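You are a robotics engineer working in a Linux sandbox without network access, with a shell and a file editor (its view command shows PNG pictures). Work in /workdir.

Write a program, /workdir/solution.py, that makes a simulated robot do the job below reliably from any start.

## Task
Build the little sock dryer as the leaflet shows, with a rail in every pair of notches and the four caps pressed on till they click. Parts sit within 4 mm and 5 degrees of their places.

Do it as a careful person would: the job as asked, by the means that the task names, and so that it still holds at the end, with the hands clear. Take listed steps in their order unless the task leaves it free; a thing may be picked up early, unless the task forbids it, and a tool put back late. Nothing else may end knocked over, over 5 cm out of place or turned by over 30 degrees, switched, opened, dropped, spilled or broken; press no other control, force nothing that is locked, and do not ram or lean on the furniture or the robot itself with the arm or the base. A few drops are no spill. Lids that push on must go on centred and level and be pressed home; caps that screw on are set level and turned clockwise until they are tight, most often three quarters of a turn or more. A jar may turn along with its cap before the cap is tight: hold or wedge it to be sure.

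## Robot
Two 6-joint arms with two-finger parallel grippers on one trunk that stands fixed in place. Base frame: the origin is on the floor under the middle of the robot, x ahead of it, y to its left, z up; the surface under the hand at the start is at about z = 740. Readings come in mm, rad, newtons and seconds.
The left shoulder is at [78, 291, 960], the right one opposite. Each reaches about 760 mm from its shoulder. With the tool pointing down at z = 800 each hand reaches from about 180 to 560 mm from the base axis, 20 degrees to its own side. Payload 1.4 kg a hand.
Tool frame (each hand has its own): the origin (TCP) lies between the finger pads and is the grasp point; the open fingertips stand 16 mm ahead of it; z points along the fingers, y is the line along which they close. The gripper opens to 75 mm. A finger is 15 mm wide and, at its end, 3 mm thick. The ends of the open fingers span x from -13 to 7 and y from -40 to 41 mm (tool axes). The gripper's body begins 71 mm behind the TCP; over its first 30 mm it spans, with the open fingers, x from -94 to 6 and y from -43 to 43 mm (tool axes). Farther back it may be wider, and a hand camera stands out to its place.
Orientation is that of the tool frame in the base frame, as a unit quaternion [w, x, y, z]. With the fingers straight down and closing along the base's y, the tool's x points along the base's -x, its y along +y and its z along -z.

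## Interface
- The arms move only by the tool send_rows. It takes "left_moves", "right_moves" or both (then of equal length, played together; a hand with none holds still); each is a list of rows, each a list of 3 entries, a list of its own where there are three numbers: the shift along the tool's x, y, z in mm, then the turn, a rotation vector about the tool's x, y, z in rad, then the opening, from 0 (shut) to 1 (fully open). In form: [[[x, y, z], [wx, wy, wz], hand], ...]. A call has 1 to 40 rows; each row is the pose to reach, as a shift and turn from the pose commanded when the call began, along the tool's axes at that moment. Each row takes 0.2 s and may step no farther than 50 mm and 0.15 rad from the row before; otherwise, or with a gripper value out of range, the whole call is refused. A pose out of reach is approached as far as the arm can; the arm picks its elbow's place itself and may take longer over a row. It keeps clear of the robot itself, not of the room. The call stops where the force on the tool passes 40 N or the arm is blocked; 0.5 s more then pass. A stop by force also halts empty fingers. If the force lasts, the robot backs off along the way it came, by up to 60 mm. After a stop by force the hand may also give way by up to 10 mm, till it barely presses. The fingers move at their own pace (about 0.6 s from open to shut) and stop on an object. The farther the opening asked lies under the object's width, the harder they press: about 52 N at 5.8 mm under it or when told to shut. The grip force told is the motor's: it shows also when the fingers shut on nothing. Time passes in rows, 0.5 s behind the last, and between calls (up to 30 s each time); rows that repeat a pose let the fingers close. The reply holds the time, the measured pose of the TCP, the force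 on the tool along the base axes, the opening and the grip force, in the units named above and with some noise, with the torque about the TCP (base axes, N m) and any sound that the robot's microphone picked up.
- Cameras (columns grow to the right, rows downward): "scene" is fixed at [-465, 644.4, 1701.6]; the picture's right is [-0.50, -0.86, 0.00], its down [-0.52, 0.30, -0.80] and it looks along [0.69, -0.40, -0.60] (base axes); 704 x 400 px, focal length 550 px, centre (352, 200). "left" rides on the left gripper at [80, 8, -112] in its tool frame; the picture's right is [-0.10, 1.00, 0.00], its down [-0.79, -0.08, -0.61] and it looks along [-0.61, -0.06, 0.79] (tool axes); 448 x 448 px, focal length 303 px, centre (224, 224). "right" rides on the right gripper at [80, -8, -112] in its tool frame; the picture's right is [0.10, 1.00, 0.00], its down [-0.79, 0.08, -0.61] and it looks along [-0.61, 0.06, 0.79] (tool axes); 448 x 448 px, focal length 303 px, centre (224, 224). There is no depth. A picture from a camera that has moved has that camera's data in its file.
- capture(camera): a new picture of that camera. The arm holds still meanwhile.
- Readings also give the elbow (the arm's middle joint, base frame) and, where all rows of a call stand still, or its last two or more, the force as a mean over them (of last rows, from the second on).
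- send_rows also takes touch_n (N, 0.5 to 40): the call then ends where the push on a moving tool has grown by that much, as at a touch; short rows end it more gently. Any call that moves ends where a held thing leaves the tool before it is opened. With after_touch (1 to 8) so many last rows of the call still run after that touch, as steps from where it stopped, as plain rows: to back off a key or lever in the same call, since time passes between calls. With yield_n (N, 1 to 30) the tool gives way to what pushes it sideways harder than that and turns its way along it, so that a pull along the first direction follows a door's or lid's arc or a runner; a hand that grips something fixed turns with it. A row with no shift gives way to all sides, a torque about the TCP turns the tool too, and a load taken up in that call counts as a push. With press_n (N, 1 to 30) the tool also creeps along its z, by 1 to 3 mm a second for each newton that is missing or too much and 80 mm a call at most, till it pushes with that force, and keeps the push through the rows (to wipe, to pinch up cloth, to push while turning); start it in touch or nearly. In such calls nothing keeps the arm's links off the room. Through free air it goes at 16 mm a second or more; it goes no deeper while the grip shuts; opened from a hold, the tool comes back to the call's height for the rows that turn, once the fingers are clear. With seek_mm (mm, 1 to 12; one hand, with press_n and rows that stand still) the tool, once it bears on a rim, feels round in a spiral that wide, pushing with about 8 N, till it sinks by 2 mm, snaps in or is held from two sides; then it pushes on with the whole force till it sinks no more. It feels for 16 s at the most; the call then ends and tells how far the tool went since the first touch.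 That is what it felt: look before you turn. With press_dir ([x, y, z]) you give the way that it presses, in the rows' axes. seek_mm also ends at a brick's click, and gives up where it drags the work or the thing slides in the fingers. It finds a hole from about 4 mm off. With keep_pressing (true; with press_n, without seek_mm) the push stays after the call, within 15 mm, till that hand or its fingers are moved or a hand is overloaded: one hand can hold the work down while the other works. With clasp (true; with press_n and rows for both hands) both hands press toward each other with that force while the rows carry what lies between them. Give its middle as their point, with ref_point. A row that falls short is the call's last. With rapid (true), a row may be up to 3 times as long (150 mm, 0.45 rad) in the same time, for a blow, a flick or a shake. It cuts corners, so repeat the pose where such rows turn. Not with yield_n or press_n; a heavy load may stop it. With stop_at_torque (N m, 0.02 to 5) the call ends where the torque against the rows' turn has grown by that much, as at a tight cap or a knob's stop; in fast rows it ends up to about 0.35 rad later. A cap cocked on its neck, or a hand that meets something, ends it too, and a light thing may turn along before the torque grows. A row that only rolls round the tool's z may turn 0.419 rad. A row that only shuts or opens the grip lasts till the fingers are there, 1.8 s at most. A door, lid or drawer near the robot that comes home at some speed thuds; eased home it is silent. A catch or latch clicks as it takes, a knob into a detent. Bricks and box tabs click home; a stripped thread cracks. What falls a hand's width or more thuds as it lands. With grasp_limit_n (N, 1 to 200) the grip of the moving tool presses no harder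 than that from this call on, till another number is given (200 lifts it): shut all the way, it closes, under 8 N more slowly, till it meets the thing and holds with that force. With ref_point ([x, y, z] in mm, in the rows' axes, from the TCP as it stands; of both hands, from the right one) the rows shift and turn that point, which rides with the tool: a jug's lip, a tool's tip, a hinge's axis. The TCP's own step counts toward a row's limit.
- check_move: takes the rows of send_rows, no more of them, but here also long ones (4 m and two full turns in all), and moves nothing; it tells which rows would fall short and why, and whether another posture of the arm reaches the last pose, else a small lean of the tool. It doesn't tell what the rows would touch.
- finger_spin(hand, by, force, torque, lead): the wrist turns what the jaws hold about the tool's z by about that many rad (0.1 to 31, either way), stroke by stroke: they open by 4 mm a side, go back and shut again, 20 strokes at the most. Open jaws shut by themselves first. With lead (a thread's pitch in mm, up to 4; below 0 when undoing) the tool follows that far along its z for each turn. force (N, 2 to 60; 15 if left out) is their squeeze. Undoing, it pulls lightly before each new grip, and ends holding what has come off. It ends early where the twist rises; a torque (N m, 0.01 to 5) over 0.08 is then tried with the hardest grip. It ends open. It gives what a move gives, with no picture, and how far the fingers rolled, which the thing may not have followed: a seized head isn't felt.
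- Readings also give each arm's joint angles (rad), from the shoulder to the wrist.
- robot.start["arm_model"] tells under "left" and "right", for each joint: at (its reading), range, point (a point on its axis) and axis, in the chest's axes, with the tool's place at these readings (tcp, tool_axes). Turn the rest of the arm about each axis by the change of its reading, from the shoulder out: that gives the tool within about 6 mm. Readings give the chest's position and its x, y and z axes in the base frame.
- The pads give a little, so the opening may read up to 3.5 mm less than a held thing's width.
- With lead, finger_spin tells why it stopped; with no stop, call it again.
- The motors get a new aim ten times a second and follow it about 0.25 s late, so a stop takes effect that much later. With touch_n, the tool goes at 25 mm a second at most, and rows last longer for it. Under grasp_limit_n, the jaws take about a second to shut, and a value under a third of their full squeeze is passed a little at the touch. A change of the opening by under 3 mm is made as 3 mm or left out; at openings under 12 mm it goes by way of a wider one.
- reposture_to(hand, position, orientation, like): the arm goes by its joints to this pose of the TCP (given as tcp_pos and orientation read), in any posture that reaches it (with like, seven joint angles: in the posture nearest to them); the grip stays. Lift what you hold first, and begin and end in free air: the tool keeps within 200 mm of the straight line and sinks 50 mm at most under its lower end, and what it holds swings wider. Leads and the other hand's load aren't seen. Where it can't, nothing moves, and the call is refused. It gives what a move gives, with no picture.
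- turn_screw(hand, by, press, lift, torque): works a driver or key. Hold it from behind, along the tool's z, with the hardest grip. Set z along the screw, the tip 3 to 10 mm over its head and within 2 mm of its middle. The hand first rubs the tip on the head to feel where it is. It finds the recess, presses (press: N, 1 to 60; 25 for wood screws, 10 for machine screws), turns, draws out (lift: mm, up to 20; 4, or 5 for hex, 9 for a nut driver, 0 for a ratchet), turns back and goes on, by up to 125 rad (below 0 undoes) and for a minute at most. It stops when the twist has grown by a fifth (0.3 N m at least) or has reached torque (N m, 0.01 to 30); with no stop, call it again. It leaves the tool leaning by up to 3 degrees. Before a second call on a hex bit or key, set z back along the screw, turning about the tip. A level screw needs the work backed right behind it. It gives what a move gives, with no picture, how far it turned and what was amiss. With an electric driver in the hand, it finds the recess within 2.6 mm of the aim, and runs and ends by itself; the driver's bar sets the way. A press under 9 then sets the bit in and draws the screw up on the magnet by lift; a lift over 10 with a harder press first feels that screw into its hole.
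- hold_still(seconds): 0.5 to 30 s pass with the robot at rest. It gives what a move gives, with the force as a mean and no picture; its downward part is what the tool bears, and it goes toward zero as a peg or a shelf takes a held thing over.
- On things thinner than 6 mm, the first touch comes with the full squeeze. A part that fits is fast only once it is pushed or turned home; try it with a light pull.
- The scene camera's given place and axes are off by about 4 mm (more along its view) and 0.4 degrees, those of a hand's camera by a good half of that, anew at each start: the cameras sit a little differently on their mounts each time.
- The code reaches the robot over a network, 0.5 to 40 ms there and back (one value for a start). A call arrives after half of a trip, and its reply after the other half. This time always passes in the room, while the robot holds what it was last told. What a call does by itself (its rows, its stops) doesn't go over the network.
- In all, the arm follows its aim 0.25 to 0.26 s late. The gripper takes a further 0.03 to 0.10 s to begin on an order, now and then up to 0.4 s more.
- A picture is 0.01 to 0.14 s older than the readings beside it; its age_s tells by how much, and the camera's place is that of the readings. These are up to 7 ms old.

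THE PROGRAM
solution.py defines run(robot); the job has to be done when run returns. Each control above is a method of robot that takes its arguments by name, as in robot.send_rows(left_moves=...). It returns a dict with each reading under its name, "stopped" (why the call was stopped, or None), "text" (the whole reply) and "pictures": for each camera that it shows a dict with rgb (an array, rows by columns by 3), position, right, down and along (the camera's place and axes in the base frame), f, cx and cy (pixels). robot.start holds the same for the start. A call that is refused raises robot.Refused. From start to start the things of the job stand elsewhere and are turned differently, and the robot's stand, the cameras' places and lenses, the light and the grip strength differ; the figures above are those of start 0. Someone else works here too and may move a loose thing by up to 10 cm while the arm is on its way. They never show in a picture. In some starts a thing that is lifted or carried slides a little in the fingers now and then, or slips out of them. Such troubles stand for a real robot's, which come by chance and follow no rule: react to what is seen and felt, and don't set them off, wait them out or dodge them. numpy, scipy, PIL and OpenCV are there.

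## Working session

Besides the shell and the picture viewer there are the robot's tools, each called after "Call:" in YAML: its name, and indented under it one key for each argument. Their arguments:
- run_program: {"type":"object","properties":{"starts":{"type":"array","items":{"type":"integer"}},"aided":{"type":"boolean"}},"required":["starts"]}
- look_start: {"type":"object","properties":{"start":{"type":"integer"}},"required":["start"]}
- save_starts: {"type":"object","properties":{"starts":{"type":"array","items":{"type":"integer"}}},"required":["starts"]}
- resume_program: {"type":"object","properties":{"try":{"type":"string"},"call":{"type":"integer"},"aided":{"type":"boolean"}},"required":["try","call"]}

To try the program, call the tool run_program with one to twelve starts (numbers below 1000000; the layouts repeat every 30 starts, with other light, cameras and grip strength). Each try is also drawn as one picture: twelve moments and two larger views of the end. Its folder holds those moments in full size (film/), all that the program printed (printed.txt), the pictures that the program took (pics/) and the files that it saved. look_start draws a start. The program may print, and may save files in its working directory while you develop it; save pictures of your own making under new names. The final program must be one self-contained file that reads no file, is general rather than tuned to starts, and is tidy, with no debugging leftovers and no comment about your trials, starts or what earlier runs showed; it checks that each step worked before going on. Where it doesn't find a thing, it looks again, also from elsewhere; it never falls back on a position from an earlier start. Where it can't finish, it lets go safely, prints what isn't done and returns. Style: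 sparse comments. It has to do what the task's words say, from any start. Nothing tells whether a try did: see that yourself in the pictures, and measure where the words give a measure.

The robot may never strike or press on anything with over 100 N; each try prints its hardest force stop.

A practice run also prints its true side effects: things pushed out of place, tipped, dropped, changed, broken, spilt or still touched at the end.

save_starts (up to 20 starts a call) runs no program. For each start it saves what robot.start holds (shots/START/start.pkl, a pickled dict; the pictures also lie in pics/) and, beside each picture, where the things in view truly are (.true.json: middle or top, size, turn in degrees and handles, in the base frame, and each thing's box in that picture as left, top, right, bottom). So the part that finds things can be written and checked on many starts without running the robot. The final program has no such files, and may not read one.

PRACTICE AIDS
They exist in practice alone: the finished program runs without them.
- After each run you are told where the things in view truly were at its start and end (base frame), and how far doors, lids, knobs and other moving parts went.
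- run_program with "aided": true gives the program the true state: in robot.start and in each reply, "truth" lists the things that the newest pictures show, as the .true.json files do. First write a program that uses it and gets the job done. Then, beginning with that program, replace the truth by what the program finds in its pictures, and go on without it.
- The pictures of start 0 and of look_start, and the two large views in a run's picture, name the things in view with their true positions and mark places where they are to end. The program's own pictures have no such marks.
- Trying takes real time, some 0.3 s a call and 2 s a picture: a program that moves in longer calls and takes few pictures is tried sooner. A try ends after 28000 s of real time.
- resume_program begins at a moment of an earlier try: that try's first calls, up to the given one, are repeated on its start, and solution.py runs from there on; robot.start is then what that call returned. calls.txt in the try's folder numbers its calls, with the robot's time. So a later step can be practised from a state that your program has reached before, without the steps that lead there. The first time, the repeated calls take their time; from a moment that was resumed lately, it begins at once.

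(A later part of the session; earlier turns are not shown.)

```bash
cd /workdir && cat src/i_work.py
```

```text
# ---------------------------------------------------------------- skills

ELBOW_ROOM = 18.0  # the robot refuses to bring its arms close to each other


def pad_spread(local, along, across, pitch, cant):
    """Doubt about a held part: it may slide and pitch between the pads, but hardly move across them."""
    about = adjoint(inv(local))
    return about @ spread_about((0, 0, 6), (along, across, along), (cant, pitch, cant)) @ about.T


def slip_spread(part):
    return pad_spread(part.local, 5, 0.3, 6, 0.5)


def flat_spread(part, shifts, turn, rise=0.05, tilt=0.01):
    """Doubt about a part that may have slid on the table."""
    about = adjoint(inv(part.pose) @ shift_by(part.middle))
    return about @ spread_about((0, 0, 0), (shifts, shifts, rise), (tilt, tilt, turn)) @ about.T


def misfit_slopes(part, seat):
    """Slopes of how far a part's key points lie from its holders' axes."""
    def point_slopes(thing, point):
        pose, slopes = thing.locate()
        return np.diag([1, 1, 0.6]) @ pose[:3, :3] @ np.c_[np.eye(3), np.cross(point, np.eye(3))] @ slopes
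    rise = (0, 0, seat.height(part))
    rows = [point_slopes(part, key) - point_slopes(holder, np.add(point, rise)) for key, (holder, point) in zip(seat.keys, seat.holders)]
    return np.vstack(rows) / np.sqrt(len(rows))


def first_reachable(hand, tools):
    postures = ik(hand, tools, 0.02)
    return postures[np.argmax(reachable(postures))]


def doubt(slopes, cov):
    return np.sqrt(np.trace(slopes @ cov @ slopes.T))


class Hands:
    """Moving about, looking, picking and placing."""

    def __init__(self, world):
        self.world, self.arms, self.estimate = world, world.arms, world.estimate

    def free_arms(self):
        return [arm for arm in self.arms.values() if arm.load is None]

    def space(self, arm, also=(), gap=None):
        load = arm.load
        balls = load and Cluster(6, np.c_[apply(load.local, load.shape.balls[:, :3]), load.shape.balls[:, 3]])
        blocks = self.world.blocks([load]) + padded(arm.partner.blocks + list(also), ELBOW_ROOM)
        return Space(arm.hand, blocks, arm.gap if gap is None else gap, balls)

    def make_way(self, arm, posture):
        """Parks the other arm if it stands near the way to a posture."""
        room = Space(arm.hand, arm.partner.blocks, 75.0, self.space(arm).load, 90.0)
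        if room.clearance(np.linspace(arm.posture, posture, 12)).min() < 80:
            try:
                self.park(arm.partner)
            except Trouble:
                self.park(arm)
                self.park(arm.partner)

    def travel(self, arm, posture, make_way=True, opening=None):
        if not reachable(posture):
            raise Trouble(f"the {arm.hand} arm cannot reach its goal")
        if opening is not None and self.space(arm).clearances(arm.posture, opening)[0, 0] > 12:
            arm.set_opening(opening)
        if make_way and not self.parked(arm.partner):
            self.make_way(arm, posture)
        space = self.space(arm)
        path = space.path(arm.posture, posture)
        if path is None:
            raise Trouble(f"no free way for the {arm.hand} arm")
        dbg("travel", arm.hand, len(path), "clear %.0f" % space.clearance(space.paced(path)).min())
        arm.follow(arm.motors([path[0], *space.paced(path)])[1:], hold=2)
        if opening is not None:
            arm.set_opening(opening)

    def parked(self, arm):
        return np.abs(arm.q - PARKED[arm.hand]).max() < 0.2

    def park(self, arm):
        if not self.parked(arm):
            self.travel(arm, PARKED[arm.hand], False)

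    def viewpoints(self, arm, target, near, far, also=(), count=5000):
        """Free postures in which the camera has a point well in view."""
        rise = np.arcsin(RNG.uniform(0.05, 1, count))
        aim = rot(2, RNG.uniform(-PI, PI, count)) @ rot(1, PI / 2 + rise) @ rot(2, RNG.uniform(-PI, PI, count))
        cameras = shift_by(target) @ aim @ shift(z=-RNG.uniform(near, far, count)) @ rot(0, -12 * DEG)
        q = ik(arm.hand, cameras @ inv(arm.mount), 0.12)
        q = q[reachable(q)]
        return q[self.space(arm, also=also, gap=75.0).clearance(q) > 28] if len(q) else q

    def worth(self, arm, posture, slopes, parts):
        """The doubt that would be left after a picture from a posture."""
        world, guess = self.world, copy.deepcopy(self.estimate)
        q = posture - arm.bias(arm.q)
        camera = arm.locate_camera(q)
        lens = Lens(camera[0], arm.f, arm.centre, world.screens(arm, q), world.bare_table())
        guess.fade(arm.leftover, 0, 0.003 ** 2 * np.eye(6))
        evidence = []
        for part, outline in zip(parts, lens.outlines([(p.pose, p.shape) for p in parts], world.scene(), 70)):
            if outline.length > 30:
                pose, part_slopes = relative(camera, part.locate())
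                evidence.append((part_slopes, *outline.information(pose, np.where(outline.silhouette & ~outline.pale, 0.5, 0.15))))
        if evidence:
            guess.absorb(*stacked(evidence)[:2])
        return doubt(slopes, guess.cov)

    def seek(self, view, part, spread):
        """Seeks, within a spread, a part that a picture did not show where it should be."""
        part.loosen(spread)
        self.world.observe(view.arm, view, [p for p in self.world.parts if p is not part])

    def watch(self, arm, part, seat, also=(), stay=True):
        """Brings an arm to where it sees best how a part lies to its seat."""
        slopes, parts = misfit_slopes(part, seat), [part] + [holder for holder, _ in seat.holders]
        target = seat.points(seat.height(part)).mean(0)
        size = 130 + 1.1 * np.ptp(seat.keys[:, 0])
        postures = list(self.viewpoints(arm, target, size, size + 170, also)[:16])
        if stay and self.space(arm, also=also).clearance(arm.posture)[0] > 20:
            postures.append(arm.posture)
        costs = [self.worth(arm, q, slopes, parts) + Space.stride(arm.posture, q) / 12000 for q in postures]
        for k in np.argsort(costs)[:3]:
            with suppress(Trouble):
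                if np.abs(postures[k] - arm.posture).max() > 0.01:
                    self.travel(arm, postures[k], False, 75.0)
                dbg("watch expects %.2f of" % costs[k], len(costs))
                return

    def doubt(self, part, seat):
        return doubt(misfit_slopes(part, seat), self.estimate.cov)

    def measure(self, arm, part, seat, also, wanted=0.5):
        """Looks until it is known well enough how a held part lies to its seat."""
        base, seat_found, part_found, sought = self.world.base, False, False, False
        for look in range(6):
            if look:
                self.watch(arm.partner, part, seat, also, look == 1)
            view = self.world.observe(arm.partner if look else arm)
            part_found = part.found or (part_found and not part.missed)
            if part.missed and not sought and (look or part.kind != "upright"):
                sought = True
                self.seek(view, part, slip_spread(part))
            seat_found |= any(p.found and p.seen > 100 for p, _ in seat.holders)
            dbg("doubt %.2f" % self.doubt(part, seat), "misfit", seat.misfit(part))
            if base.missed and base.seen > 300 and not seat_found:
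                raise Moved(base)
            if look and seat_found and part_found and self.doubt(part, seat) < wanted * (1 + 0.6 * look):
                return
        if self.doubt(part, seat) > 2.5:
            raise Trouble(f"the {part.kind} cannot be seen over its place")

    def examine(self, part, seat, placer):
        """Finds how a part that nobody holds lies in or near its seat; False if it is not seen there."""
        arms, base, misses, found = [placer.partner, placer], self.world.base, 0, False
        rise = 0.5 if part.kind == "upright" else 4  # an upright that has entered its socket drops to the floor
        part.put(base, inv(base.pose) @ seat.pose(), spread_about((0, 0, 0), (2.5, 2.5, rise), (1.5, 1.8, 1)))
        for look in range(6):
            arm = arms[look % 2]
            if look > 1:
                self.watch(arm, part, seat, stay=False)
            self.world.observe(arm)
            misses, found = misses + part.missed, found or part.found
            dbg("examine %.2f" % self.doubt(part, seat), seat.misfit(part), seat.offsets(part)[:, 2])
            if misses == 3 + found:
                break
            if look and found and self.doubt(part, seat) < 0.8 + 0.15 * look:
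                return True
        return False

    # -- taking

    def take(self, move):
        arm, part = self.arms[move.hand], move.part

        def tool(back=0.0):
            return part.pose @ move.from_twin @ move.grip @ move.nudge @ shift(z=-back)

        self.travel(arm, first_reachable(arm.hand, tool(move.standoff + np.array([12, 6, 0]))), opening=move.opening)
        self.world.observe(arm)
        if part.missed:
            part.sure, holder = False, part if part is self.world.base else part.parent
            if holder is not None and holder.missed:
                raise Moved(holder)
            raise Trouble(f"the {part.kind} is not where it was")
        within = np.clip((move.opening - move.width) / 4.5, 1.0, 2.3)
        weights = np.diag([1, 1, 0.7, 30, 30, 30])
        arm.glide(tool(move.standoff - 6))
        arm.settle(tool(move.standoff - 6), weights, within, 4)
        arm.glide(tool(), 5.0)
        arm.settle(tool(), weights, within, 3)
        dbg("take at", pose_error(arm.pose, tool()) * [1, 1, 1, 57, 57, 57])
        slip = untwist(inv(arm.pose) @ tool() @ inv(move.nudge)) * (1, 0, 1, 0, 1, 0)
        arm.set_opening(0.0)
        dbg("gap", arm.gap, move.width)
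        if not -4.5 < arm.gap - move.width < 1:
            part.sure = False
            arm.set_opening(move.opening)
            arm.glide(arm.pose @ shift(z=-move.standoff))
            raise Trouble(f"the {part.kind} was not gripped")
        local = twist(slip) @ inv(move.to_twin @ move.grip)
        part.put(arm, local, pad_spread(local, 1.3, 0.5, 1.3, 0.6))
        arm.load, arm.load_width = part, arm.gap

    def lift(self, arm, height):
        arm.glide(shift(z=height) @ arm.pose, 6.0)

    # -- leaving

    def holding(self, move, height):
        """The tool pose that holds the part at a height over its seat."""
        return move.seat.pose(height) @ inv(move.part.local)

    def push(self, move, height, force, pace=4.0):
        """Aims the part at a height over its seat and bears down on it; False if the arm gave up."""
        arm, seat = self.arms[move.hand], move.seat
        give = arm.give(seat.points(height).mean(0), -force * seat.pose()[:3, 2])
        try:
            arm.glide(self.holding(move, height), pace, give)
        except Stopped:
            return False
        dbg("push to %.1f F %.0f" % (height, force), seat.misfit(move.part), "f", arm.force)
        return True

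    def lower(self, move, height, stride):
        """Guides the part down to a height over its seat, pushing a little where it sticks."""
        part, seat, force = move.part, move.seat, 0.0
        limit = min(seat.force, 8)
        for _ in range(30):
            now = seat.height(part)
            if seat.top(part) < height + 1.5 or part.clicked:
                return True
            if not self.push(move, max(now - (stride if force == 0 else 5), height - 1), force):
                break
            if now - seat.height(part) > 1.5:
                force = max(force - 1, 0) * (now - seat.height(part) < 6)
            elif force >= limit:
                break
            else:
                force = min(1.5 * force + 2, limit)
        return False

    def swept(self, move):
        """The room that the arm takes up while it seats a part and draws back."""
        heights = np.linspace(0, move.seat.gates[0] + 12, 3)
        tools = [self.holding(move, h) for h in heights] + [self.holding(move, 0) @ shift(z=-move.standoff - 20)]
        return [b for q in ik(move.hand, np.array(tools)) if reachable(q) for b in arm_blocks(move.hand, q, move.opening)]

    def bring(self, move):
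        arm, part, seat = self.arms[move.hand], move.part, move.seat
        self.travel(arm, ik(arm.hand, self.holding(move, seat.above)))
        if seat.height(part) > seat.gates[0] + 22:
            arm.glide(self.holding(move, seat.gates[0] + 16))
        part.loosen(pad_spread(part.local, 0.7, 0.1, 0.7, 0.1))

    def pass_gate(self, move, gate, attempts):
        """Lines the part up over a gate and takes it through; if that fails, it ends a little above the gate."""
        arm, part, seat = self.arms[move.hand], move.part, move.seat
        depth = 20 if part.kind == "upright" else 7.5
        for attempt in range(attempts):
            if not gate + 3 < seat.height(part) < gate + 24:
                arm.glide(self.holding(move, gate + 9), 6.0)
            self.measure(arm, part, seat, self.swept(move))
            hover = shift(*RNG.normal(size=2) * 0.4 * max(attempt - 1, 0)) @ self.holding(move, gate + 5)
            arm.glide(hover, 4.0)
            left = arm.settle(hover, lever_weights(hover, apply(part.pose, seat.keys), 0.3, 35), 0.8, 8)
            dbg("settle %.2f" % left, seat.misfit(part))
            entered = left < 4 and self.lower(move, gate - depth, 12) and norm(seat.offsets(part)[:, :2]).max() < 5
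            if entered or part.clicked:
                return
            dbg("STUCK", gate)
            arm.glide(shift(z=gate + 13 - seat.height(part)) @ arm.pose)
            self.jostled(move, 1.5 + attempt)
        raise Trouble(f"the {part.kind} does not go in")

    def insert(self, move):
        """Brings a part as far home as it goes, and lets go of it; one that jams on its posts then slides down by itself."""
        part, seat = move.part, move.seat
        if seat.top(part) > seat.gates[0] - 3:
            self.pass_gate(move, seat.gates[0], 4)
        with suppress(Trouble):
            for gate in seat.gates[1:]:
                if seat.top(part) > gate - 3:
                    self.pass_gate(move, gate, 2)
            if part.kind == "rail":
                self.centre(move)
            if part.kind == "cap":
                self.press(move)
            else:
                self.lower(move, -0.5, 16)
        self.jostled(move)
        self.release(move)

    def centre(self, move):
        """Evens out a rail's overhang just above the floor of its notches."""
        arm, part, seat = self.arms[move.hand], move.part, move.seat
        if self.doubt(part, seat) > 1.1:
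            self.measure(arm, part, seat, self.swept(move))
        hover = self.holding(move, 3.5)
        left = arm.settle(hover, lever_weights(hover, apply(part.pose, seat.keys), 0.25, 10), 0.7, 3)
        dbg("centre %.2f" % left, seat.misfit(part))

    def press(self, move):
        """Presses ever harder till the cap clicks. The soft wrist gives so much that the robot may call the arm blocked."""
        stops = 0
        for force in (8, 11, 14, 17, 20, 24, 28):
            if not move.part.clicked and stops < 3:
                stops += not self.push(move, min(move.seat.height(move.part), 2) - 1, force)

    def put_down(self, move):
        arm, part = self.arms[move.hand], move.part
        self.travel(arm, ik(arm.hand, self.holding(move, move.seat.above)))
        view = self.world.observe(arm)
        if part.missed and part.kind != "upright":
            self.seek(view, part, slip_spread(part))
        arm.glide(self.holding(move, 9))
        arm.settle(self.holding(move, 6), np.diag([0.4, 0.4, 1, 30, 30, 30]), 2.0, 3)
        for _ in range(3):
            if move.seat.height(part) > 0.5:
                arm.glide(self.holding(move, -2), 3.0)
        dbg("put down", move.seat.height(part))
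        self.release(move)
        part.sure = False

    def jostled(self, move, slip=1.0):
        base = self.world.base
        base.loosen(flat_spread(base, 1.0, 0.4))
        move.part.loosen(pad_spread(move.part.local, slip, 0.15, slip, 0.3))
        for holder, _ in move.seat.holders:
            if holder.kind == "upright":
                holder.loosen(spread_about((0, 0, 15), 0.1, 0.3))

    def release(self, move):
        arm, part = self.arms[move.hand], move.part
        arm.load = None
        arm.follow([arm.q], np.zeros(6))
        arm.set_opening(move.opening)
        part.attach(self.world.base if move.seat.holders else None)
        part.loosen(spread_about(part.shape.middle, 1.0, 0.8))
        arm.glide(arm.pose @ shift(z=-move.standoff - 8), 6.0)

    def slide(self, move):
        arm, base = self.arms[move.hand], move.part
        self.take(move)
        try:
            way = ik(arm.hand, shift(z=1) @ between(base.pose, move.seat.final, 40) @ inv(base.local))
            if reachable(way).all():
                arm.follow(arm.motors(way)[1:])
        finally:
            dbg("slid", untwist(inv(move.seat.final) @ base.pose) * [1, 1, 1, 57, 57, 57])
            flat = shift(*base.pose[:2, 3], TABLE) @ rot(2, heading(base.pose))
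            self.release(move)
            base.put(None, flat, 0)
            base.loosen(flat_spread(base, 5, 2.5))
```

```bash
cd /workdir && cat src/k_build.py && cat src/f_world.py
```

```text
# ---------------------------------------------------------------- the job

# how far a seated part may lie off its seat: about a point, shifts and turns (degrees)
PLAY = {"upright": ((0, 0, 15), 0.25, (0.35, 0.35, 0.1)), "wide": ((0, 0, 0), (0.8, 0.8, 0.2), (0.6, 0.15, 0.5)),
        "narrow": ((0, 0, 0), (1.3, 1.3, 0.2), (0.6, 0.15, 0.8)), "rail": ((0, 0, 0), (1.8, 0.7, 0.4), (0.1, 0.1, 0.3)),
        "cap": ((0, 0, 0), 1.2, (1, 1, 0.1))}
NAMES = {"wide": "wide arm", "narrow": "narrow arm"}


class Builder:
    MOST_SETBACKS = 30

    def __init__(self, robot):
        self.world = World(robot)
        self.hands, self.planner = Hands(self.world), Planner(self.world)
        self.finder, self.steps = Finder(self.hands), leaflet(self.world.base)
        self.move, self.setbacks = None, 0

    def build(self):
        self.wake()
        self.finder.survey()
        self.set_up_base()
        self.assemble()

    def assemble(self):
        while step := next((step for step in self.steps if not all(seat.part for seat in step)), None):
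            dbg_check(self, step[0].kind)
            self.fill(self.next_seat(step))
            if step[0].kind == "rail" and all(seat.part for seat in step):
                self.audit()

    def wake(self):
        for arm in self.world.arms.values():
            self.world.calibrate_mount(arm, View(self.world.robot.start["pictures"][arm.hand]))
            arm.follow(np.linspace(arm.q, arm.q - (0, 0.25, 0, 0, 0, 0), 5)[1:])
            self.hands.park(arm)

    def set_up_base(self):
        for _ in range(3):
            move = self.planner.building_site()
            if move is None:
                return
            dbg_move(self.world, move)
            with suppress(Trouble):
                self.hands.slide(move)
            self.finder.find_again(self.world.base)

    def next_seat(self, step):
        """The empty seat that lies farthest from the hand that will likely fill it."""
        root = min(ROOT.values(), key=lambda r: norm(r - self.world.source(step[0].kind).middle))
        return max((seat for seat in step if seat.part is None), key=lambda seat: norm(seat.pose()[:3, 3] - root))

    def supply(self, kind):
        """The parts of a kind that are free and have been seen well."""
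        free = [p for p in self.world.of_kind(kind) if p.seat is None]
        for attempt in range(6):
            if attempt:
                self.finder.search(kind)
            for part in free:
                if part.known and not part.sure:
                    self.finder.inspect(part)
            known = [p for p in free if p.known]
            if len(known) == len(free) or (known and attempt):
                break
        return known

    def fill(self, seat):
        relays = 0
        for _ in range(12):
            try:
                self.free_hands()
                parts = self.supply(seat.kind)
                if not parts:
                    break
                astray = [p for p in parts if norm(p.middle - apply(seat.pose(), p.shape.middle)) < seat.gates[0] + 15]
                if astray and seat.holds(astray[0]):
                    return self.book(astray[0], seat)
                self.move = self.planner.plan(astray or parts, seat, relays)
                if self.move is None:
                    for part in astray or parts:
                        part.sure = False
                    raise Trouble(f"no way was found to bring the {seat.kind} to its place")
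                dbg_move(self.world, self.move)
                self.carry_out(self.move)
                if seat.part:
                    return
                relays += 1
            except Trouble as trouble:
                self.take_note(trouble)
                seat.leeway += 0.3
                if self.move:
                    self.move.shun()
        raise Trouble(f"the {seat.kind} could not be put in its place")

    def take_note(self, trouble):
        dbg("TROUBLE", trouble)
        self.setbacks += 1
        if self.setbacks > self.MOST_SETBACKS:
            raise trouble
        if isinstance(trouble, Moved):
            with suppress(Trouble):
                self.finder.find_again(trouble.holder)

    def carry_out(self, move):
        hands, arm, part, seat = self.hands, self.world.arms[move.hand], move.part, move.seat
        height, entered = lift_of(part), seat.holders and seat.entered(part)
        hands.take(move)
        if not entered:
            hands.lift(arm, height)
        if not seat.holders:
            return hands.put_down(move)
        for attempt in range(3):
            try:
                if attempt or not entered:
                    hands.bring(move)
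                hands.insert(move)
                break
            except Trouble as trouble:
                if arm.load is None:
                    break
                if attempt == 2 or arm.dropped:
                    raise
                self.take_note(trouble)
                hands.jostled(move, 4)
                hands.park(arm.partner)
        self.check(part, seat, arm)

    def check(self, part, seat, arm):
        """Books a part as seated if it is heard or seen to be; else finds out how it lies."""
        left_at = part.pose
        if not part.clicked:
            seen = self.hands.examine(part, seat, arm)
            if not seen or (part.kind != "cap" and not seat.holds(part)):
                part.put(None, part.pose if seen else left_at, loose_spread(part.shape))
                self.finder.inspect(part, [seat.pose(height) for height in np.arange(0, seat.gates[0] + 12, 12)])
            if not (part.known and seat.holds(part)):
                raise Trouble(f"the {part.kind} is not home")
        self.book(part, seat)

    def book(self, part, seat):
        base = self.world.base
        seat.part, part.seat = part, seat
        part.put(base, inv(base.pose) @ seat.pose(), spread_about(*PLAY[part.kind]))

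    def audit(self):
        """Looks at the rails from several sides; a notch that has lost its rail counts as empty again."""
        rails = [p for p in self.world.of_kind("rail") if p.seat]
        for rail in rails:
            rail.credit = 0
            rail.loosen(spread_about((0, 0, 0), (0.5, 0.5, 3), (0.1, 1.2, 0.2)))
        views = self.finder.close_views(np.mean([rail.middle for rail in rails], 0), 120, 4)
        dbg("NOTE audit", [rail.credit for rail in rails], np.array([rail.seat.top(rail) for rail in rails]))
        for rail in rails if views else []:
            seat = rail.seat
            if rail.credit > 0 and seat.holds(rail):
                self.book(rail, seat)
                continue
            seat.part = rail.seat = None
            try:
                self.check(rail, seat, views[-1].arm)
            except Trouble as trouble:
                self.take_note(trouble)

    def free_hands(self):
        """Puts down, or looks for, the part of a move that failed."""
        for arm in self.world.arms.values():
            part = arm.load
            if arm.dropped:
                dbg("DROPPED")
                last, arm.load = part.pose, None
                lying = shift(*part.middle[:2], TABLE) @ rot(2, heading(last)) @ RESTS[part.kind][0]
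                part.put(None, lying, loose_spread(part.shape))
                self.finder.inspect(part, [last, self.move.origin])
            elif part is not None:
                move = self.planner.way_out(self.move)
                if move is None:
                    raise Trouble(f"there is no room to put the {part.kind} down")
                self.hands.put_down(move)

    def finish(self):
        """Lets go, draws the hands back and tells what is not done."""
        for _ in range(2):
            with suppress(Trouble):
                self.free_hands()
            for arm in self.world.arms.values():
                with suppress(Trouble):
                    self.hands.park(arm)
        missing = [seat.kind for step in self.steps for seat in step if seat.part is None]
        for kind in dict.fromkeys(missing):
            print(f"Not in place: {missing.count(kind)} x {NAMES.get(kind, kind)}")
        if not missing:
            print("The sock dryer is built.")


def run(robot):
    builder = Builder(robot)
    try:
        builder.build()
    except Trouble as trouble:
        print("Stopped early:", trouble)
    finally:
        builder.finish()
# ---------------------------------------------------------------- where the parts are

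GOOD_MATCH = 0.5


def spread_about(point, shifts, turns):
    """Covariance of a part's twist for independent shifts of, and turns about, one of its points."""
    about = adjoint(shift_by(point))
    return about @ np.diag(np.r_[np.broadcast_to(shifts, 3), np.broadcast_to(turns, 3) * DEG] ** 2.0) @ about.T


def loose_spread(shape, scale=1.0):
    return spread_about(shape.middle, 4 * scale, np.array([8, 1, 1] if shape.size > 50 else [12, 12, 0.1]).clip(2.5) * scale)


class Part:
    """A thing whose pose is kept relative to its parent: the table (None), an arm or another part."""

    def __init__(self, kind, estimate):
        self.kind, self.shape, self.estimate = kind, SHAPES[kind], estimate
        self.slot = estimate.add(np.zeros(6), np.zeros(6))
        self.parent, self.local, self.known = None, np.eye(4), False
        self.seat, self.match, self.seen, self.credit = None, None, 0.0, 0
        self.sure, self.blocking, self.clicked = False, False, False
        self.shunned = np.zeros(1)

    def locate(self):
        local = self.local @ twist(self.estimate.mean[self.slot])
        slopes = np.zeros((6, len(self.estimate.mean)))
        if self.parent is not None:
            pose, slopes = self.parent.locate()
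            local, slopes = pose @ local, adjoint(inv(local)) @ slopes
        slopes[:, self.slot] += np.eye(6)
        return local, slopes

    @property
    def pose(self):
        local = self.local @ twist(self.estimate.mean[self.slot])
        return local if self.parent is None else self.parent.pose @ local

    @property
    def middle(self):
        return apply(self.pose, self.shape.middle)

    @property
    def missed(self):
        """Whether the last picture should have shown it and did not."""
        return self.match is not None and self.match < 0.4 and self.seen > 45

    @property
    def found(self):
        return self.match is not None and self.match > GOOD_MATCH

    def fold(self):
        self.local = self.local @ twist(self.estimate.mean[self.slot])
        self.estimate.mean[self.slot] = 0

    def put(self, parent, local, cov):
        self.parent, self.local, self.known = parent, local, True
        self.estimate.fade(self.slot, 0, cov)

    def loosen(self, cov):
        self.estimate.cov[self.slot, self.slot] += cov

    def attach(self, parent):
        """Hands the part to another parent; its pose and the doubt about it stay."""
        local, slopes = self.locate()
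        if parent is not None:
            pose, parent_slopes = parent.locate()
            local = inv(pose) @ local
            slopes = slopes - adjoint(inv(local)) @ parent_slopes
        self.parent, self.local = parent, local
        self.estimate.mean[self.slot] = 0
        cov = self.estimate.cov
        cov[self.slot] = slopes @ cov
        cov[:, self.slot] = cov @ slopes.T


def relative(locate_a, locate_b):
    """Pose of b in a's frame, and the slopes of its twist."""
    (a, slopes_a), (b, slopes_b) = locate_a, locate_b
    pose = inv(a) @ b
    return pose, slopes_b - adjoint(inv(pose)) @ slopes_a


def stacked(evidence):
    """Joins (slopes, information, pull) of several parts."""
    slopes, infos, pulls = zip(*evidence)
    return np.vstack(slopes), block_diag(*infos), np.concatenate(pulls)


# kept clear, from where the board first stood: the low things beside the board and the tall ones behind the parts
SURROUNDINGS = [block(-140, 220, -500, -119, -20, 108), block(245, 700, 330, 1200, -20, 290)]


class World:
    def __init__(self, robot):
        self.robot, self.estimate = robot, Estimate()
        self.arms = {hand: Arm(robot, hand, self.estimate) for hand in HANDS}
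        for hand, other in OTHER.items():
            self.arms[hand].partner = self.arms[other]
        counts = {"base": 1, "board": 1, "tray": 1, "upright": 4, "wide": 2, "narrow": 2, "rail": 8, "cap": 4}
        self.parts = [Part(kind, self.estimate) for kind, count in counts.items() for _ in range(count)]
        self.base, self.board, self.tray = self.parts[:3]
        self.front_edge, self.site = 300.0, None

    def of_kind(self, *kinds):
        return [p for p in self.parts if p.kind in kinds]

    def source(self, kind):
        return self.tray if kind == "rail" else self.board

    def scene(self, without=()):
        return [(p.pose, p.shape) for p in self.parts if p.known and p not in without]

    def blocks(self, without=(), table=True):
        out = [block(-2000, 2000, -2000, 2000, TABLE - 100, TABLE)] * table
        out += [block(330, 2000, -2000, 2000, TABLE, 1005)] if self.site is None else moved(self.site, SURROUNDINGS)
        for part in self.parts:
            if (part.known or part.blocking) and part not in without:
                out += moved(part.pose, part.shape.blocks)
        return out

    def bare_table(self):
        return None if self.site is None else ((self.front_edge, self.site[1, 3] - 130), self.site[:2, 3] + (300, 1000))

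    def on_table(self, points, margin):
        return points[..., 0] > self.front_edge + margin

    def screens(self, arm, q=None):
        other = arm.partner
        links = other.blocks[:6]
        return [(arm.locate(q)[0], hand_shape(arm.gap)), (other.pose, hand_shape(other.gap)),
                (np.eye(4), block_shape(links[:4] + links[5:] + [PLATFORM]))]

    def picture(self, arm):
        view = View(self.robot.capture(camera=arm.hand)["pictures"][arm.hand])
        nudge = damped_solve(jacobian(arm.hand, arm.q), pose_error(fk(arm.hand, arm.q), view.pose @ inv(arm.mount)))
        arm.q = arm.q + nudge
        view.arm, view.state = arm, (arm.q, arm.slack, arm.gap)
        return self.aim(view)

    def aim(self, view):
        view.pose, view.screens, view.bare_table = view.arm.locate_camera()[0], self.screens(view.arm), self.bare_table()
        return view

    def review(self, view, ignore=()):
        with view.arm.as_at(view):
            return self.observe(view.arm, view, ignore)

    def observe(self, arm, view=None, ignore=()):
        """Takes a picture and corrects the estimate with every known part that it shows."""
        view = self.aim(view) if view else self.picture(arm)
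        for part in set(self.parts) - set(ignore):
            part.match, part.seen = None, 0.0
        parts = [p for p in self.parts if p.known and p not in ignore]
        start = self.estimate.mean.copy()
        for _ in range(3):
            evidence = self.converge(arm, view, parts, start)
            doubtful = [p for p in evidence if not p.found]
            parts = [p for p in evidence if p not in doubtful]
            if all(np.trace(slopes.T @ info @ slopes @ self.estimate.cov) < 1 for slopes, info, _ in map(evidence.get, doubtful)):
                break
            self.estimate.mean = start.copy()
        self.estimate.mean = start
        if parts:
            self.estimate.absorb(*stacked(map(evidence.get, parts)))
        for part in self.parts:
            part.fold()
            part.credit += int(part.found) - int(part.missed)
        dbg_view(self, arm, self.aim(view))
        return self.aim(view)

    def calibrate_mount(self, arm, view):
        """Finds the open fingertips in a picture, and so where the camera sits on the hand."""
        tips = Part("fingertips", self.estimate)
        tips.put(arm, np.eye(4), spread_about((0, 0, 10), 0.2, 0.1))
        bare = copy.copy(view)
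        bare.screens = []
        evidence = self.converge(arm, bare, [tips], start := self.estimate.mean.copy())
        self.estimate.mean = start
        if evidence and tips.match > 0.55:
            self.estimate.absorb(*evidence[tips])
        dbg("mount", arm.hand, tips.match, self.estimate.mean[arm.mount_fault][:3])
        self.estimate.drop_last(6)

    def in_view(self, arm, view, parts):
        view.pose = arm.locate_camera()[0]
        view.screens[:1] = [(arm.pose, shape) for _, shape in view.screens[:1]]
        outlines = view.outlines([(p.pose, p.shape) for p in parts], self.scene()) if parts else []
        return {p: o for p, o in zip(parts, outlines) if o.length > 30}

    def converge(self, arm, view, parts, start):
        est = self.estimate
        outlines, hints, cov = self.in_view(arm, view, parts), [], est.cov
        for part in sorted(outlines, key=lambda p: -outlines[p].length * (1 + (p.shape.colour == BLUE).mean())):
            pose, slopes = relative(arm.locate_camera(), part.locate())
            spread = outlines[part].spread(pose, slopes @ cov @ slopes.T)
            if spread > 2.0:
                self.in_view(arm, view, [])
                found = align(part.shape, part.pose, slopes @ cov @ slopes.T, [view], self.scene([part]), int(np.clip(100 * spread, 400, 2500)))
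                info = outlines[part].information(pose, 0.05)[0]
                hints.append((slopes, info, info @ (untwist(inv(part.pose) @ found) + slopes @ (est.mean - start))))
                slopes, info, pull = stacked(hints)
                gain = est.gain(slopes, info)
                est.mean, cov = start + gain @ pull, est.cov - gain @ info @ slopes @ est.cov
        evidence = {}
        for step, reach in enumerate((5, 4, 3, 2, 2)):
            if step == 3 or (step == 0 and hints):
                outlines = self.in_view(arm, view, parts)
            camera, evidence = arm.locate_camera(), {}
            for part, outline in outlines.items():
                pose, slopes = relative(camera, part.locate())
                info, pull = outline.evidence(pose, reach)
                evidence[part] = slopes, info, pull + info @ slopes @ (est.mean - start)
                part.match, part.seen = outline.match, outline.length
            if evidence:
                slopes, info, pull = stacked(evidence.values())
                est.mean = start + est.gain(slopes, info) @ pull
        return evidence
```

```bash
cd /workdir && cat src/g_plan.py
```

```text
# ---------------------------------------------------------------- grips, seats and plans

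def degrees(first, last, step):
    return np.arange(first, last + step / 2, step) * DEG


def pinch(point, closing, pitches, depths):
    """Tool poses that close along the y of the frame closing and have a point so deep between the pads."""
    return np.array([shift(*point) @ closing @ rot(1, pitch) @ DOWN @ rot(2, flip) @ shift(2.5, 0, -depth)
                     for pitch in pitches for depth in depths for flip in (0, PI)])


class Grips:
    """The ways to hold one kind of part, and the turns (twins) that leave the part as it is."""

    def __init__(self, kind, twins, families):
        rows = [(tool, width, width + room, cost + extra)
                for tools, width, rooms, cost in families for tool in tools for room, extra in zip(rooms, (0, 3))]
        tools, width, opening, cost = map(np.array, zip(*rows))
        space, first = Space("left", SHAPES[kind].blocks), len(ROBOT_BLOCKS)
        keep = np.flatnonzero(space.finger_distance(tools, width + 1, first) > -0.3)
        for back in (0, 8, 20, 40):
            poses = tools[keep] @ shift(z=-back)
            body = np.min([space.distance(c, poses, first) for c in space.clusters[2:5]], 0)
            keep = keep[(space.finger_distance(poses, opening[keep], first) > 0.7) & (body > 12)]
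        standoff, left = np.zeros(len(tools)), keep
        for back in range(24, 73, 8):
            standoff[left] = back
            left = left[space.finger_distance(tools[left] @ shift(z=-back), width[left], first) < 13]
        keep = np.setdiff1d(keep, left)
        self.tools, self.width, self.opening, self.cost, self.standoff = (a[keep] for a in (tools, width, opening, cost, standoff))
        self.twins, self.space = twins, space

    def fitting(self, nudge):
        """The grips whose open fingers still go round the part when they are off by a nudge."""
        apart = [self.space.finger_distance(self.tools @ nudge @ shift(z=-back), self.opening, len(ROBOT_BLOCKS)) for back in (0, 8, 20)]
        return np.min(apart, 0) > 0.7


def arm_grips(kind):
    level, across, along = np.eye(4), rot(0, PI / 2), rot(2, PI / 2)
    spots = {"wide": (57, 78, 98), "narrow": (54, 64)}[kind]
    teeth = {"wide": ((77.5, 26.2), (104.2, 9.6)), "narrow": ((69.2, 9.6),)}[kind]
    families = [(pinch((x, 0, z), level, degrees(-90, 90, 6), (8,)), 12, (18, 9), x / 40 + z / 10) for x in spots for z in (10, 17)]
    families += [(pinch((x, 0, 13), across, degrees(0, 350, 10), (5, 10)), 26, (16, 8), 1 + x / 40) for x in spots]
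    families += [(pinch((x, 0, z), along, degrees(-104, 104, 6.5), (8, 12)), width, (4.6,), 9 + z / 10)
                 for x, width in teeth for z in (19, 22, 25)]
    # from behind a lying arm, a finger just clears the floor of the notch
    families += [(pinch((x, 0, NOTCH_FLOOR + (11 + 5.9 * np.sin(lean)) / np.cos(lean)), along, (PI / 2 + lean, -PI / 2 - lean), (7, 9, 11)),
                  width, (4.6,), 9 + 12 * lean) for x, width in teeth for lean in degrees(14, 38, 4)]
    return Grips(kind, rot(2, np.array([0, PI])), families)


def all_grips():
    level, rolls = np.eye(4), degrees(0, 345, 15)
    upright = [(pinch((0, 0, z), level, degrees(0, 170, 10), (depth,)), 16 if z < 115 else 13 if z < 215 else 10, (24,), cost + depth / 6)
               for z, cost in ((90, 1), (135, 0), (165, 0), (198, 0), (232, 1), (242, 2)) for depth in (2, 11)]
    rail = [(pinch((x, 0, 0), level, degrees(-48, 48, 12), (depth,))[::2], 8, (16,), x / 25 + depth / 6)
            for x in (0, 40, 80) for depth in (6, 12)]
    cap = [(pinch((0, 0, z), level, degrees(0, 180, 10), (depth,)), 2 * CAP_RADIUS, (16, 7), cost)
           for z, depth, cost in ((11, 7, 0), (11, 10, 0.5), (13, 10, 1.5), (8, 10, 1.5), (10, 12.5, 2.5), (15, 12.5, 8), (4, 12.5, 8))]
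    cap.append((pinch((0, 0, CAP_HEIGHT / 2), rot(0, PI / 2), (0,), (9, 12)), CAP_HEIGHT, (14, 7), 8))
    base = [(pinch((x, 0, 9.1), level, degrees(-45, 45, 15), (10,)), 12, (20,), abs(x) / 20) for x in (-60, 0, 60)]
    base += [(pinch((x, y, 33), rot(2, turn), degrees(-45, 45, 15), (10,)), 25.7, (16,), 6)
             for x in (-FOOT_X, FOOT_X) for y in (-SOCKET_Y, SOCKET_Y) for turn in degrees(0, 160, 20)]
    return {"upright": Grips("upright", rot(2, rolls), upright), "cap": Grips("cap", rot(2, rolls), cap),
            "rail": Grips("rail", np.concatenate([rot(0, rolls), rot(0, rolls) @ rot(2, PI)]), rail),
            "base": Grips("base", level[None], base), "wide": arm_grips("wide"), "narrow": arm_grips("narrow")}


GRIPS = all_grips()
LYING = rot(1, PI / 2)
RESTS = {"base": [np.eye(4)], "rail": [shift(z=6.3)], "upright": [shift(-125, 0, 8) @ rot(1, PI / 2 + 0.004)],
         "cap": [np.eye(4), shift(-9.5, 0, CAP_RADIUS) @ LYING, shift(z=CAP_HEIGHT) @ rot(1, PI)]}
RESTS["wide"] = RESTS["narrow"] = [np.eye(4), shift(0, 13, 11.4) @ rot(0, PI / 2), shift(z=ARM_HEIGHT) @ rot(0, PI)]
# how a part may be let go, and how it then comes to rest
RELEASES = {kind: [(rest, rest) for rest in rests] for kind, rests in RESTS.items()}
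RELEASES["cap"] += [(shift(z=height) @ rot(1, pitch * DEG) @ shift(z=-9.5), RESTS["cap"][int(pitch > 45)])
                    for pitch, height in ((15, 11.3), (65, 11.6), (115, 11.6))]


class Seat:
    """Where a part belongs: its key points meet points of the parts in one or two other seats, coming down their z.
    Gates are the heights over the seat at which it has to be lined up to get on."""

    def __init__(self, kind, supports, keys, gates, force, above=None):
        self.kind, self.supports, self.keys = kind, supports, np.array(keys, float)
        self.gates, self.force, self.above = gates, force, above or gates[0] + 26
        self.part, self.leeway = None, 2.4 if kind == "rail" else 4.0

    @property
    def holders(self):
        return [(seat.part, point) for seat, point in self.supports]

    def points(self, height):
        return np.array([apply(holder.pose, np.add(point, (0, 0, height))) for holder, point in self.holders])

    def pose(self, height=0.0):
        points, pose = self.points(height), self.holders[0][0].pose.copy()
        if len(points) == 2:
            x = unit(points[1] - points[0])
            y = unit(np.cross(pose[:3, 2] + self.holders[1][0].pose[:3, 2], x))
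            pose[:3, :3] = np.c_[x, y, np.cross(x, y)]
        pose[:3, 3] = points.mean(0) - pose[:3, :3] @ self.keys.mean(0)
        return pose

    def offsets(self, part):
        return apply(inv(self.pose()) @ part.pose, self.keys) - self.keys

    def height(self, part):
        return self.offsets(part)[:, 2].mean()

    def top(self, part):
        return self.offsets(part)[:, 2].max()

    def entered(self, part):
        """Whether a part is past the first gate."""
        upright = self.kind == "rail" or part.pose[2, 2] > 0.97
        return upright and (norm(self.offsets(part)[:, :2]) < 5.5).all() and -7 < self.top(part) < self.gates[0] - 3

    def holds(self, part):
        if self.kind == "cap":
            return part.clicked
        return self.entered(part) and self.top(part) < 5 and abs(self.offsets(part)[:, 0].mean()) < self.leeway


class Spot:
    """A place on the table or the board where a part can be put down."""
    above, force, holders = 35.0, 0.0, ()

    def __init__(self, kind, pose, rest):
        self.kind, self.final, self.rest = kind, pose, rest

    def pose(self, height=0.0):
        return shift(z=height) @ self.final

    def height(self, part):
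        return part.middle[2] - apply(self.final, part.shape.middle)[2]


def rate(space, kind, pose, carried, force=0.0, some=None, nudge=np.eye(4)):
    """Cost of each twin and grip to take or leave a part at a pose and hold it at the poses carried; inf where it fails."""
    grips = GRIPS[kind]
    shape = len(grips.twins), len(grips.tools)
    t, g = np.nonzero(np.ones(shape, bool) if some is None else np.broadcast_to(some, shape))
    tools, cost = grips.twins[t] @ grips.tools[g] @ nudge, np.zeros(len(t))
    stages = [(pose, back, grips.opening) for back in (0, 1, 0.4)] + [(at, 0, grips.width) for at in carried[::-1]]
    for solid in (False, True):
        for k, (at, back, gap) in enumerate(stages):
            if not len(t):
                break
            q = ik(space.hand, at @ tools @ shift(z=-back * grips.standoff[g]), 0.06)
            good = reachable(q)
            if solid:
                fingers, rest, _ = space.clearances(q, gap[g]).T
                good = (fingers > 0.5) & (rest > 5)
                limit = np.minimum(q - LOWEST, HIGHEST - q).min(1)
                cost = cost + (0.5 * np.maximum(4 - fingers, 0) + 0.25 * np.maximum(18 - rest, 0) + 6 * np.maximum(0.25 - limit, 0)
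                               + 3 * np.maximum(-0.65 - q[:, 2], 0) + 0.4 * q[:, 4] ** 2) * 3 / len(stages)
                if k == 0:
                    cost += force / 25 * (jacobian(space.hand, q)[:, 2] ** 2 / STIFFNESS).sum(1)
            t, g, tools, cost = t[good], g[good], tools[good], cost[good]
    out = np.full(shape, np.inf)
    out[t, g] = cost
    return out


def lift_of(part):
    return 52.0 if part.kind == "upright" and part.pose[2, 2] > 0.9 else 30.0


class Move:
    """One pick and place by one hand."""

    def __init__(self, hand, part, seat, taking, leaving):
        grips = GRIPS[part.kind]
        costs = taking.min(0) + leaving.min(0) + grips.cost + part.shunned
        self.hand, self.part, self.seat, self.index = hand, part, seat, costs.argmin()
        self.cost = costs[self.index]
        self.from_twin, self.to_twin = (grips.twins[c[:, self.index].argmin()] for c in (taking, leaving))
        self.grip, self.width = grips.tools[self.index], grips.width[self.index]
        self.opening, self.standoff = grips.opening[self.index], grips.standoff[self.index]
        self.origin, self.nudge = part.pose, np.eye(4)

    def shun(self):
        """Makes this grip and those like it less welcome."""
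        tools = GRIPS[self.part.kind].tools
        apart = norm(untwist(inv(self.grip) @ tools) * (1, 1, 1, 50, 50, 50))
        self.part.shunned = self.part.shunned + 1 + 4 * np.exp(-(apart / 20) ** 2)


def cheapest(moves):
    return min((m for m in moves if m and m.cost < np.inf), key=lambda m: m.cost, default=None)


class Planner:
    def __init__(self, world):
        self.world = world

    def spaces(self, part):
        blocks = self.world.blocks([part])
        return {hand: Space(hand, blocks + arm_blocks(other, PARKED[other], 75.0), horizon=18.0) for hand, other in OTHER.items()}

    @staticmethod
    def takings(part, spaces, nudge=np.eye(4)):
        some, lifted = GRIPS[part.kind].fitting(nudge), shift(z=lift_of(part)) @ part.pose
        costs = {hand: rate(spaces[hand], part.kind, part.pose, [lifted], 0, some, nudge) for hand in HANDS}
        return {hand: cost for hand, cost in costs.items() if np.isfinite(cost).any()}

    @staticmethod
    def leaving(space, seat, taking=None):
        some = None if taking is None else np.isfinite(taking).any(0)
        heights = np.linspace(0, seat.above, int(seat.above / 45) + 2)[1:]
        return rate(space, seat.kind, seat.pose(), [seat.pose(h) for h in heights], seat.force, some)

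    def direct(self, parts, seat):
        moves = []
        for part in parts:
            spaces = self.spaces(part)
            for hand, taking in self.takings(part, spaces).items():
                moves.append(Move(hand, part, seat, taking, self.leaving(spaces[hand], seat, taking)))
        return cheapest(moves)

    def regrip(self, part, seat):
        """The move that takes hold of a part that has entered its seat but is not home."""
        moves = []
        for hand, space in self.spaces(part).items():
            costs = rate(space, part.kind, part.pose, [shift(z=12) @ part.pose, seat.pose()], 2 * seat.force)
            moves.append(Move(hand, part, seat, costs, costs))
        return cheapest(moves)

    def spots(self, part, count, releases, room=14.0):
        """Free places, at random, for a part."""
        world, shape = self.world, part.shape
        places = shift(*RNG.uniform((200, -450), (620, 500), (count, 2)).T, TABLE) @ rot(2, RNG.uniform(-PI, PI, count))
        pairs = places[:, None] @ RNG.choice(releases, count)
        pairs = pairs[world.on_table(apply(pairs[:, 0], shape.balls[:, :3]), 18).all(1)]
        on_board = apply(inv(world.board.pose) @ pairs[:, 0], shape.balls[:, :3])
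        raised = (np.abs(on_board[..., :2] - (0, 95)) < (145, 110)).all((1, 2))
        pairs = shift(z=BOARD_TOP * raised)[:, None] @ pairs
        others = world.blocks([part, world.board], table=False) + moved(world.board.pose, world.board.shape.blocks[1:])
        plate = moved(world.board.pose, world.board.shape.blocks[:1])
        apart = [Space("left", blocks, horizon=room + 1).distance(Cluster(6, shape.balls), pairs[:, 0]) > room for blocks in (others, plate)]
        return [Spot(part.kind, *pair) for pair in pairs[apart[0] & (apart[1] | raised)]]

    def relay(self, part, seat, tries, surcharge, nudge=np.eye(4)):
        """The first of two moves that bring a part to its seat by way of the table."""
        spaces, moves = self.spaces(part), []
        takings = self.takings(part, spaces, nudge)
        if not takings:
            return None
        leavings = {hand: self.leaving(spaces[hand], seat) for hand in HANDS}
        for spot in self.spots(part, 30 * tries, RELEASES[part.kind])[:tries]:
            first = cheapest(Move(hand, part, spot, t, self.leaving(spaces[hand], spot, t)) for hand, t in takings.items())
            if first:
                resting = Spot(part.kind, spot.rest, spot.rest)
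                then = cheapest(Move(hand, part, seat, self.leaving(spaces[hand], resting, t), t) for hand, t in leavings.items())
                first.cost += surcharge + (then.cost if then else 200 + 20 * (1 - spot.rest[2, 2]))
                first.nudge = nudge
                moves.append(first)
        return cheapest(moves)

    def way_out(self, move):
        """A move that puts down the part of a move that failed, with the grip as it is."""
        part, grips = move.part, GRIPS[move.part.kind]
        space, only = self.spaces(part)[move.hand], np.arange(len(grips.tools)) == move.index
        held, standing = np.where(only, 0, np.inf)[None], [(np.eye(4), np.eye(4))] * (part.kind == "upright")
        for releases, room in ((RELEASES[part.kind], 14), (RELEASES[part.kind] + standing, 7)):
            spots = self.spots(part, 6000, releases, room)[:200] + [Spot(part.kind, move.origin, move.origin)] * (part.kind == "rail")
            if out := cheapest(Move(move.hand, part, spot, held, self.leaving(space, spot, held)) for spot in spots):
                out.seat.final = out.seat.final @ out.to_twin @ inv(move.to_twin)
                out.to_twin = move.to_twin
                return out
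        return None

    def plan(self, parts, seat, relays):
        """The next move toward filling a seat, for which so many parts have been put down on the way already."""
        if seat.entered(parts[0]):
            return self.regrip(parts[0], seat)
        best, surcharge = self.direct(parts, seat), 9 + 12 * relays
        parts = sorted(parts, key=lambda p: p.shunned.sum())
        for tries, some, enough in ((80, parts[:2], 7), (120, parts[:2], 25), (200, parts, 200)):
            if best is None or best.cost > surcharge + enough:
                best = cheapest([best] + [self.relay(part, seat, tries, surcharge) for part in some])
        for scale in np.linspace(0.3, 1, 80):  # where no proper grip has room, a skewed one pulls the part into line
            if best is None:
                skew = twist(scale * RNG.uniform(-1, 1, 6) * (7, 5, 0, 28 * DEG, 0, 28 * DEG))
                best = cheapest(self.relay(part, seat, 80, surcharge, shift(z=10 - 2 * scale) @ skew @ shift(z=-10)) for part in parts)
        return best

    def building_site(self):
        """The move that slides the base to where both hands work best, or None if it stands well enough."""
        world, base = self.world, self.world.base
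        builder, helper = (min(HANDS, key=lambda hand: norm(ROOT[hand] - p.middle)) for p in (world.board, world.tray))

        balls, strays = Cluster(6, base.shape.balls), [p for p in world.of_kind("wide", "narrow", "cap") if p.known and p.parent is None]
        crowd = Space("left", [b for p in strays for b in moved(p.pose, p.shape.blocks)], horizon=45.0)

        def awkwardness(pose):
            feet = apply(pose, [(-FOOT_X, 0, 0), (FOOT_X, 0, 0)])[:, :2] - ROOT[builder][:2]
            askew = np.abs(unit(feet) @ pose[:2, 0])
            return norm(np.r_[(np.maximum(norm(feet) + 130 * askew ** 2 - 450, 0) + np.maximum(380 - norm(feet), 0)) / 60,
                              max(norm(pose[:2, 3] - ROOT[helper][:2]) - 440, 0) / 40,
                              (45 - crowd.distance(balls, pose[None], len(ROBOT_BLOCKS))) / 18]) ** 2

        spaces, now = self.spaces(base), awkwardness(base.pose)
        around = Space("left", world.blocks([base], table=False), horizon=12.0)
        least, moves = around.distance(balls, base.pose[None])[0] - 0.5, []
        for spot in sorted(self.spots(base, 20000, RELEASES["base"]), key=lambda s: awkwardness(s.final)):
            if len(moves) >= 20 or awkwardness(spot.final) > 0.87 * now - 1:
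                break
            way = between(base.pose, spot.final, 12)
            if abs(untwist(inv(way[0]) @ way[-1])[5]) < 100 * DEG and around.distance(balls, way).min() > least:
                for hand, space in spaces.items():
                    taking = rate(space, "base", base.pose, way[3::3])
                    move = Move(hand, base, spot, taking, rate(space, "base", spot.final, [], 0, np.isfinite(taking)))
                    move.cost = 0.1 * move.cost + awkwardness(spot.final)
                    moves += [move] * int(move.cost < np.inf)
        return cheapest(moves)


def leaflet(base):
    """The seats, step by step."""
    def arms(kind):
        keys = [(-SOCKET_Y, 0, 0), (SOCKET_Y, 0, 0)]
        gates = [z - SHOULDER[kind] for z in (UPRIGHT_LENGTH, SHOULDER["narrow"]) if z > SHOULDER[kind]]
        return [Seat(kind, [(s, (0, 0, SHOULDER[kind])) for s in pair], keys, gates, 3) for pair in (sockets[:2], sockets[2:])]

    def rails(pair):
        tops = UPRIGHT_LENGTH - SHOULDER[pair[0].kind]
        return [Seat("rail", [(s, (x, 0, NOTCH_FLOOR + 4)) for s in pair], [(-FOOT_X, 0, 0), (FOOT_X, 0, 0)],
                     [ARM_HEIGHT - NOTCH_FLOOR], 3, tops + 20 if x == 0 else None) for x in NOTCHES[pair[0].kind]]

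    footing = Seat("base", [], [(0, 0, 0)], [0], 0)
    footing.part = base
    sockets = [Seat("upright", [(footing, (x, y, SOCKET_FLOOR))], [(0, 0, 0)], [SOCKET_TOP - SOCKET_FLOOR], 8)
               for x in (-FOOT_X, FOOT_X) for y in (-SOCKET_Y, SOCKET_Y)]
    wide, narrow = arms("wide"), arms("narrow")
    caps = [Seat("cap", [(s, (0, 0, UPRIGHT_LENGTH - CAP_DEPTH))], [(0, 0, 0)], [CAP_DEPTH], 28) for s in sockets]
    return [sockets, wide, rails(wide), narrow, caps, rails(narrow)]
```

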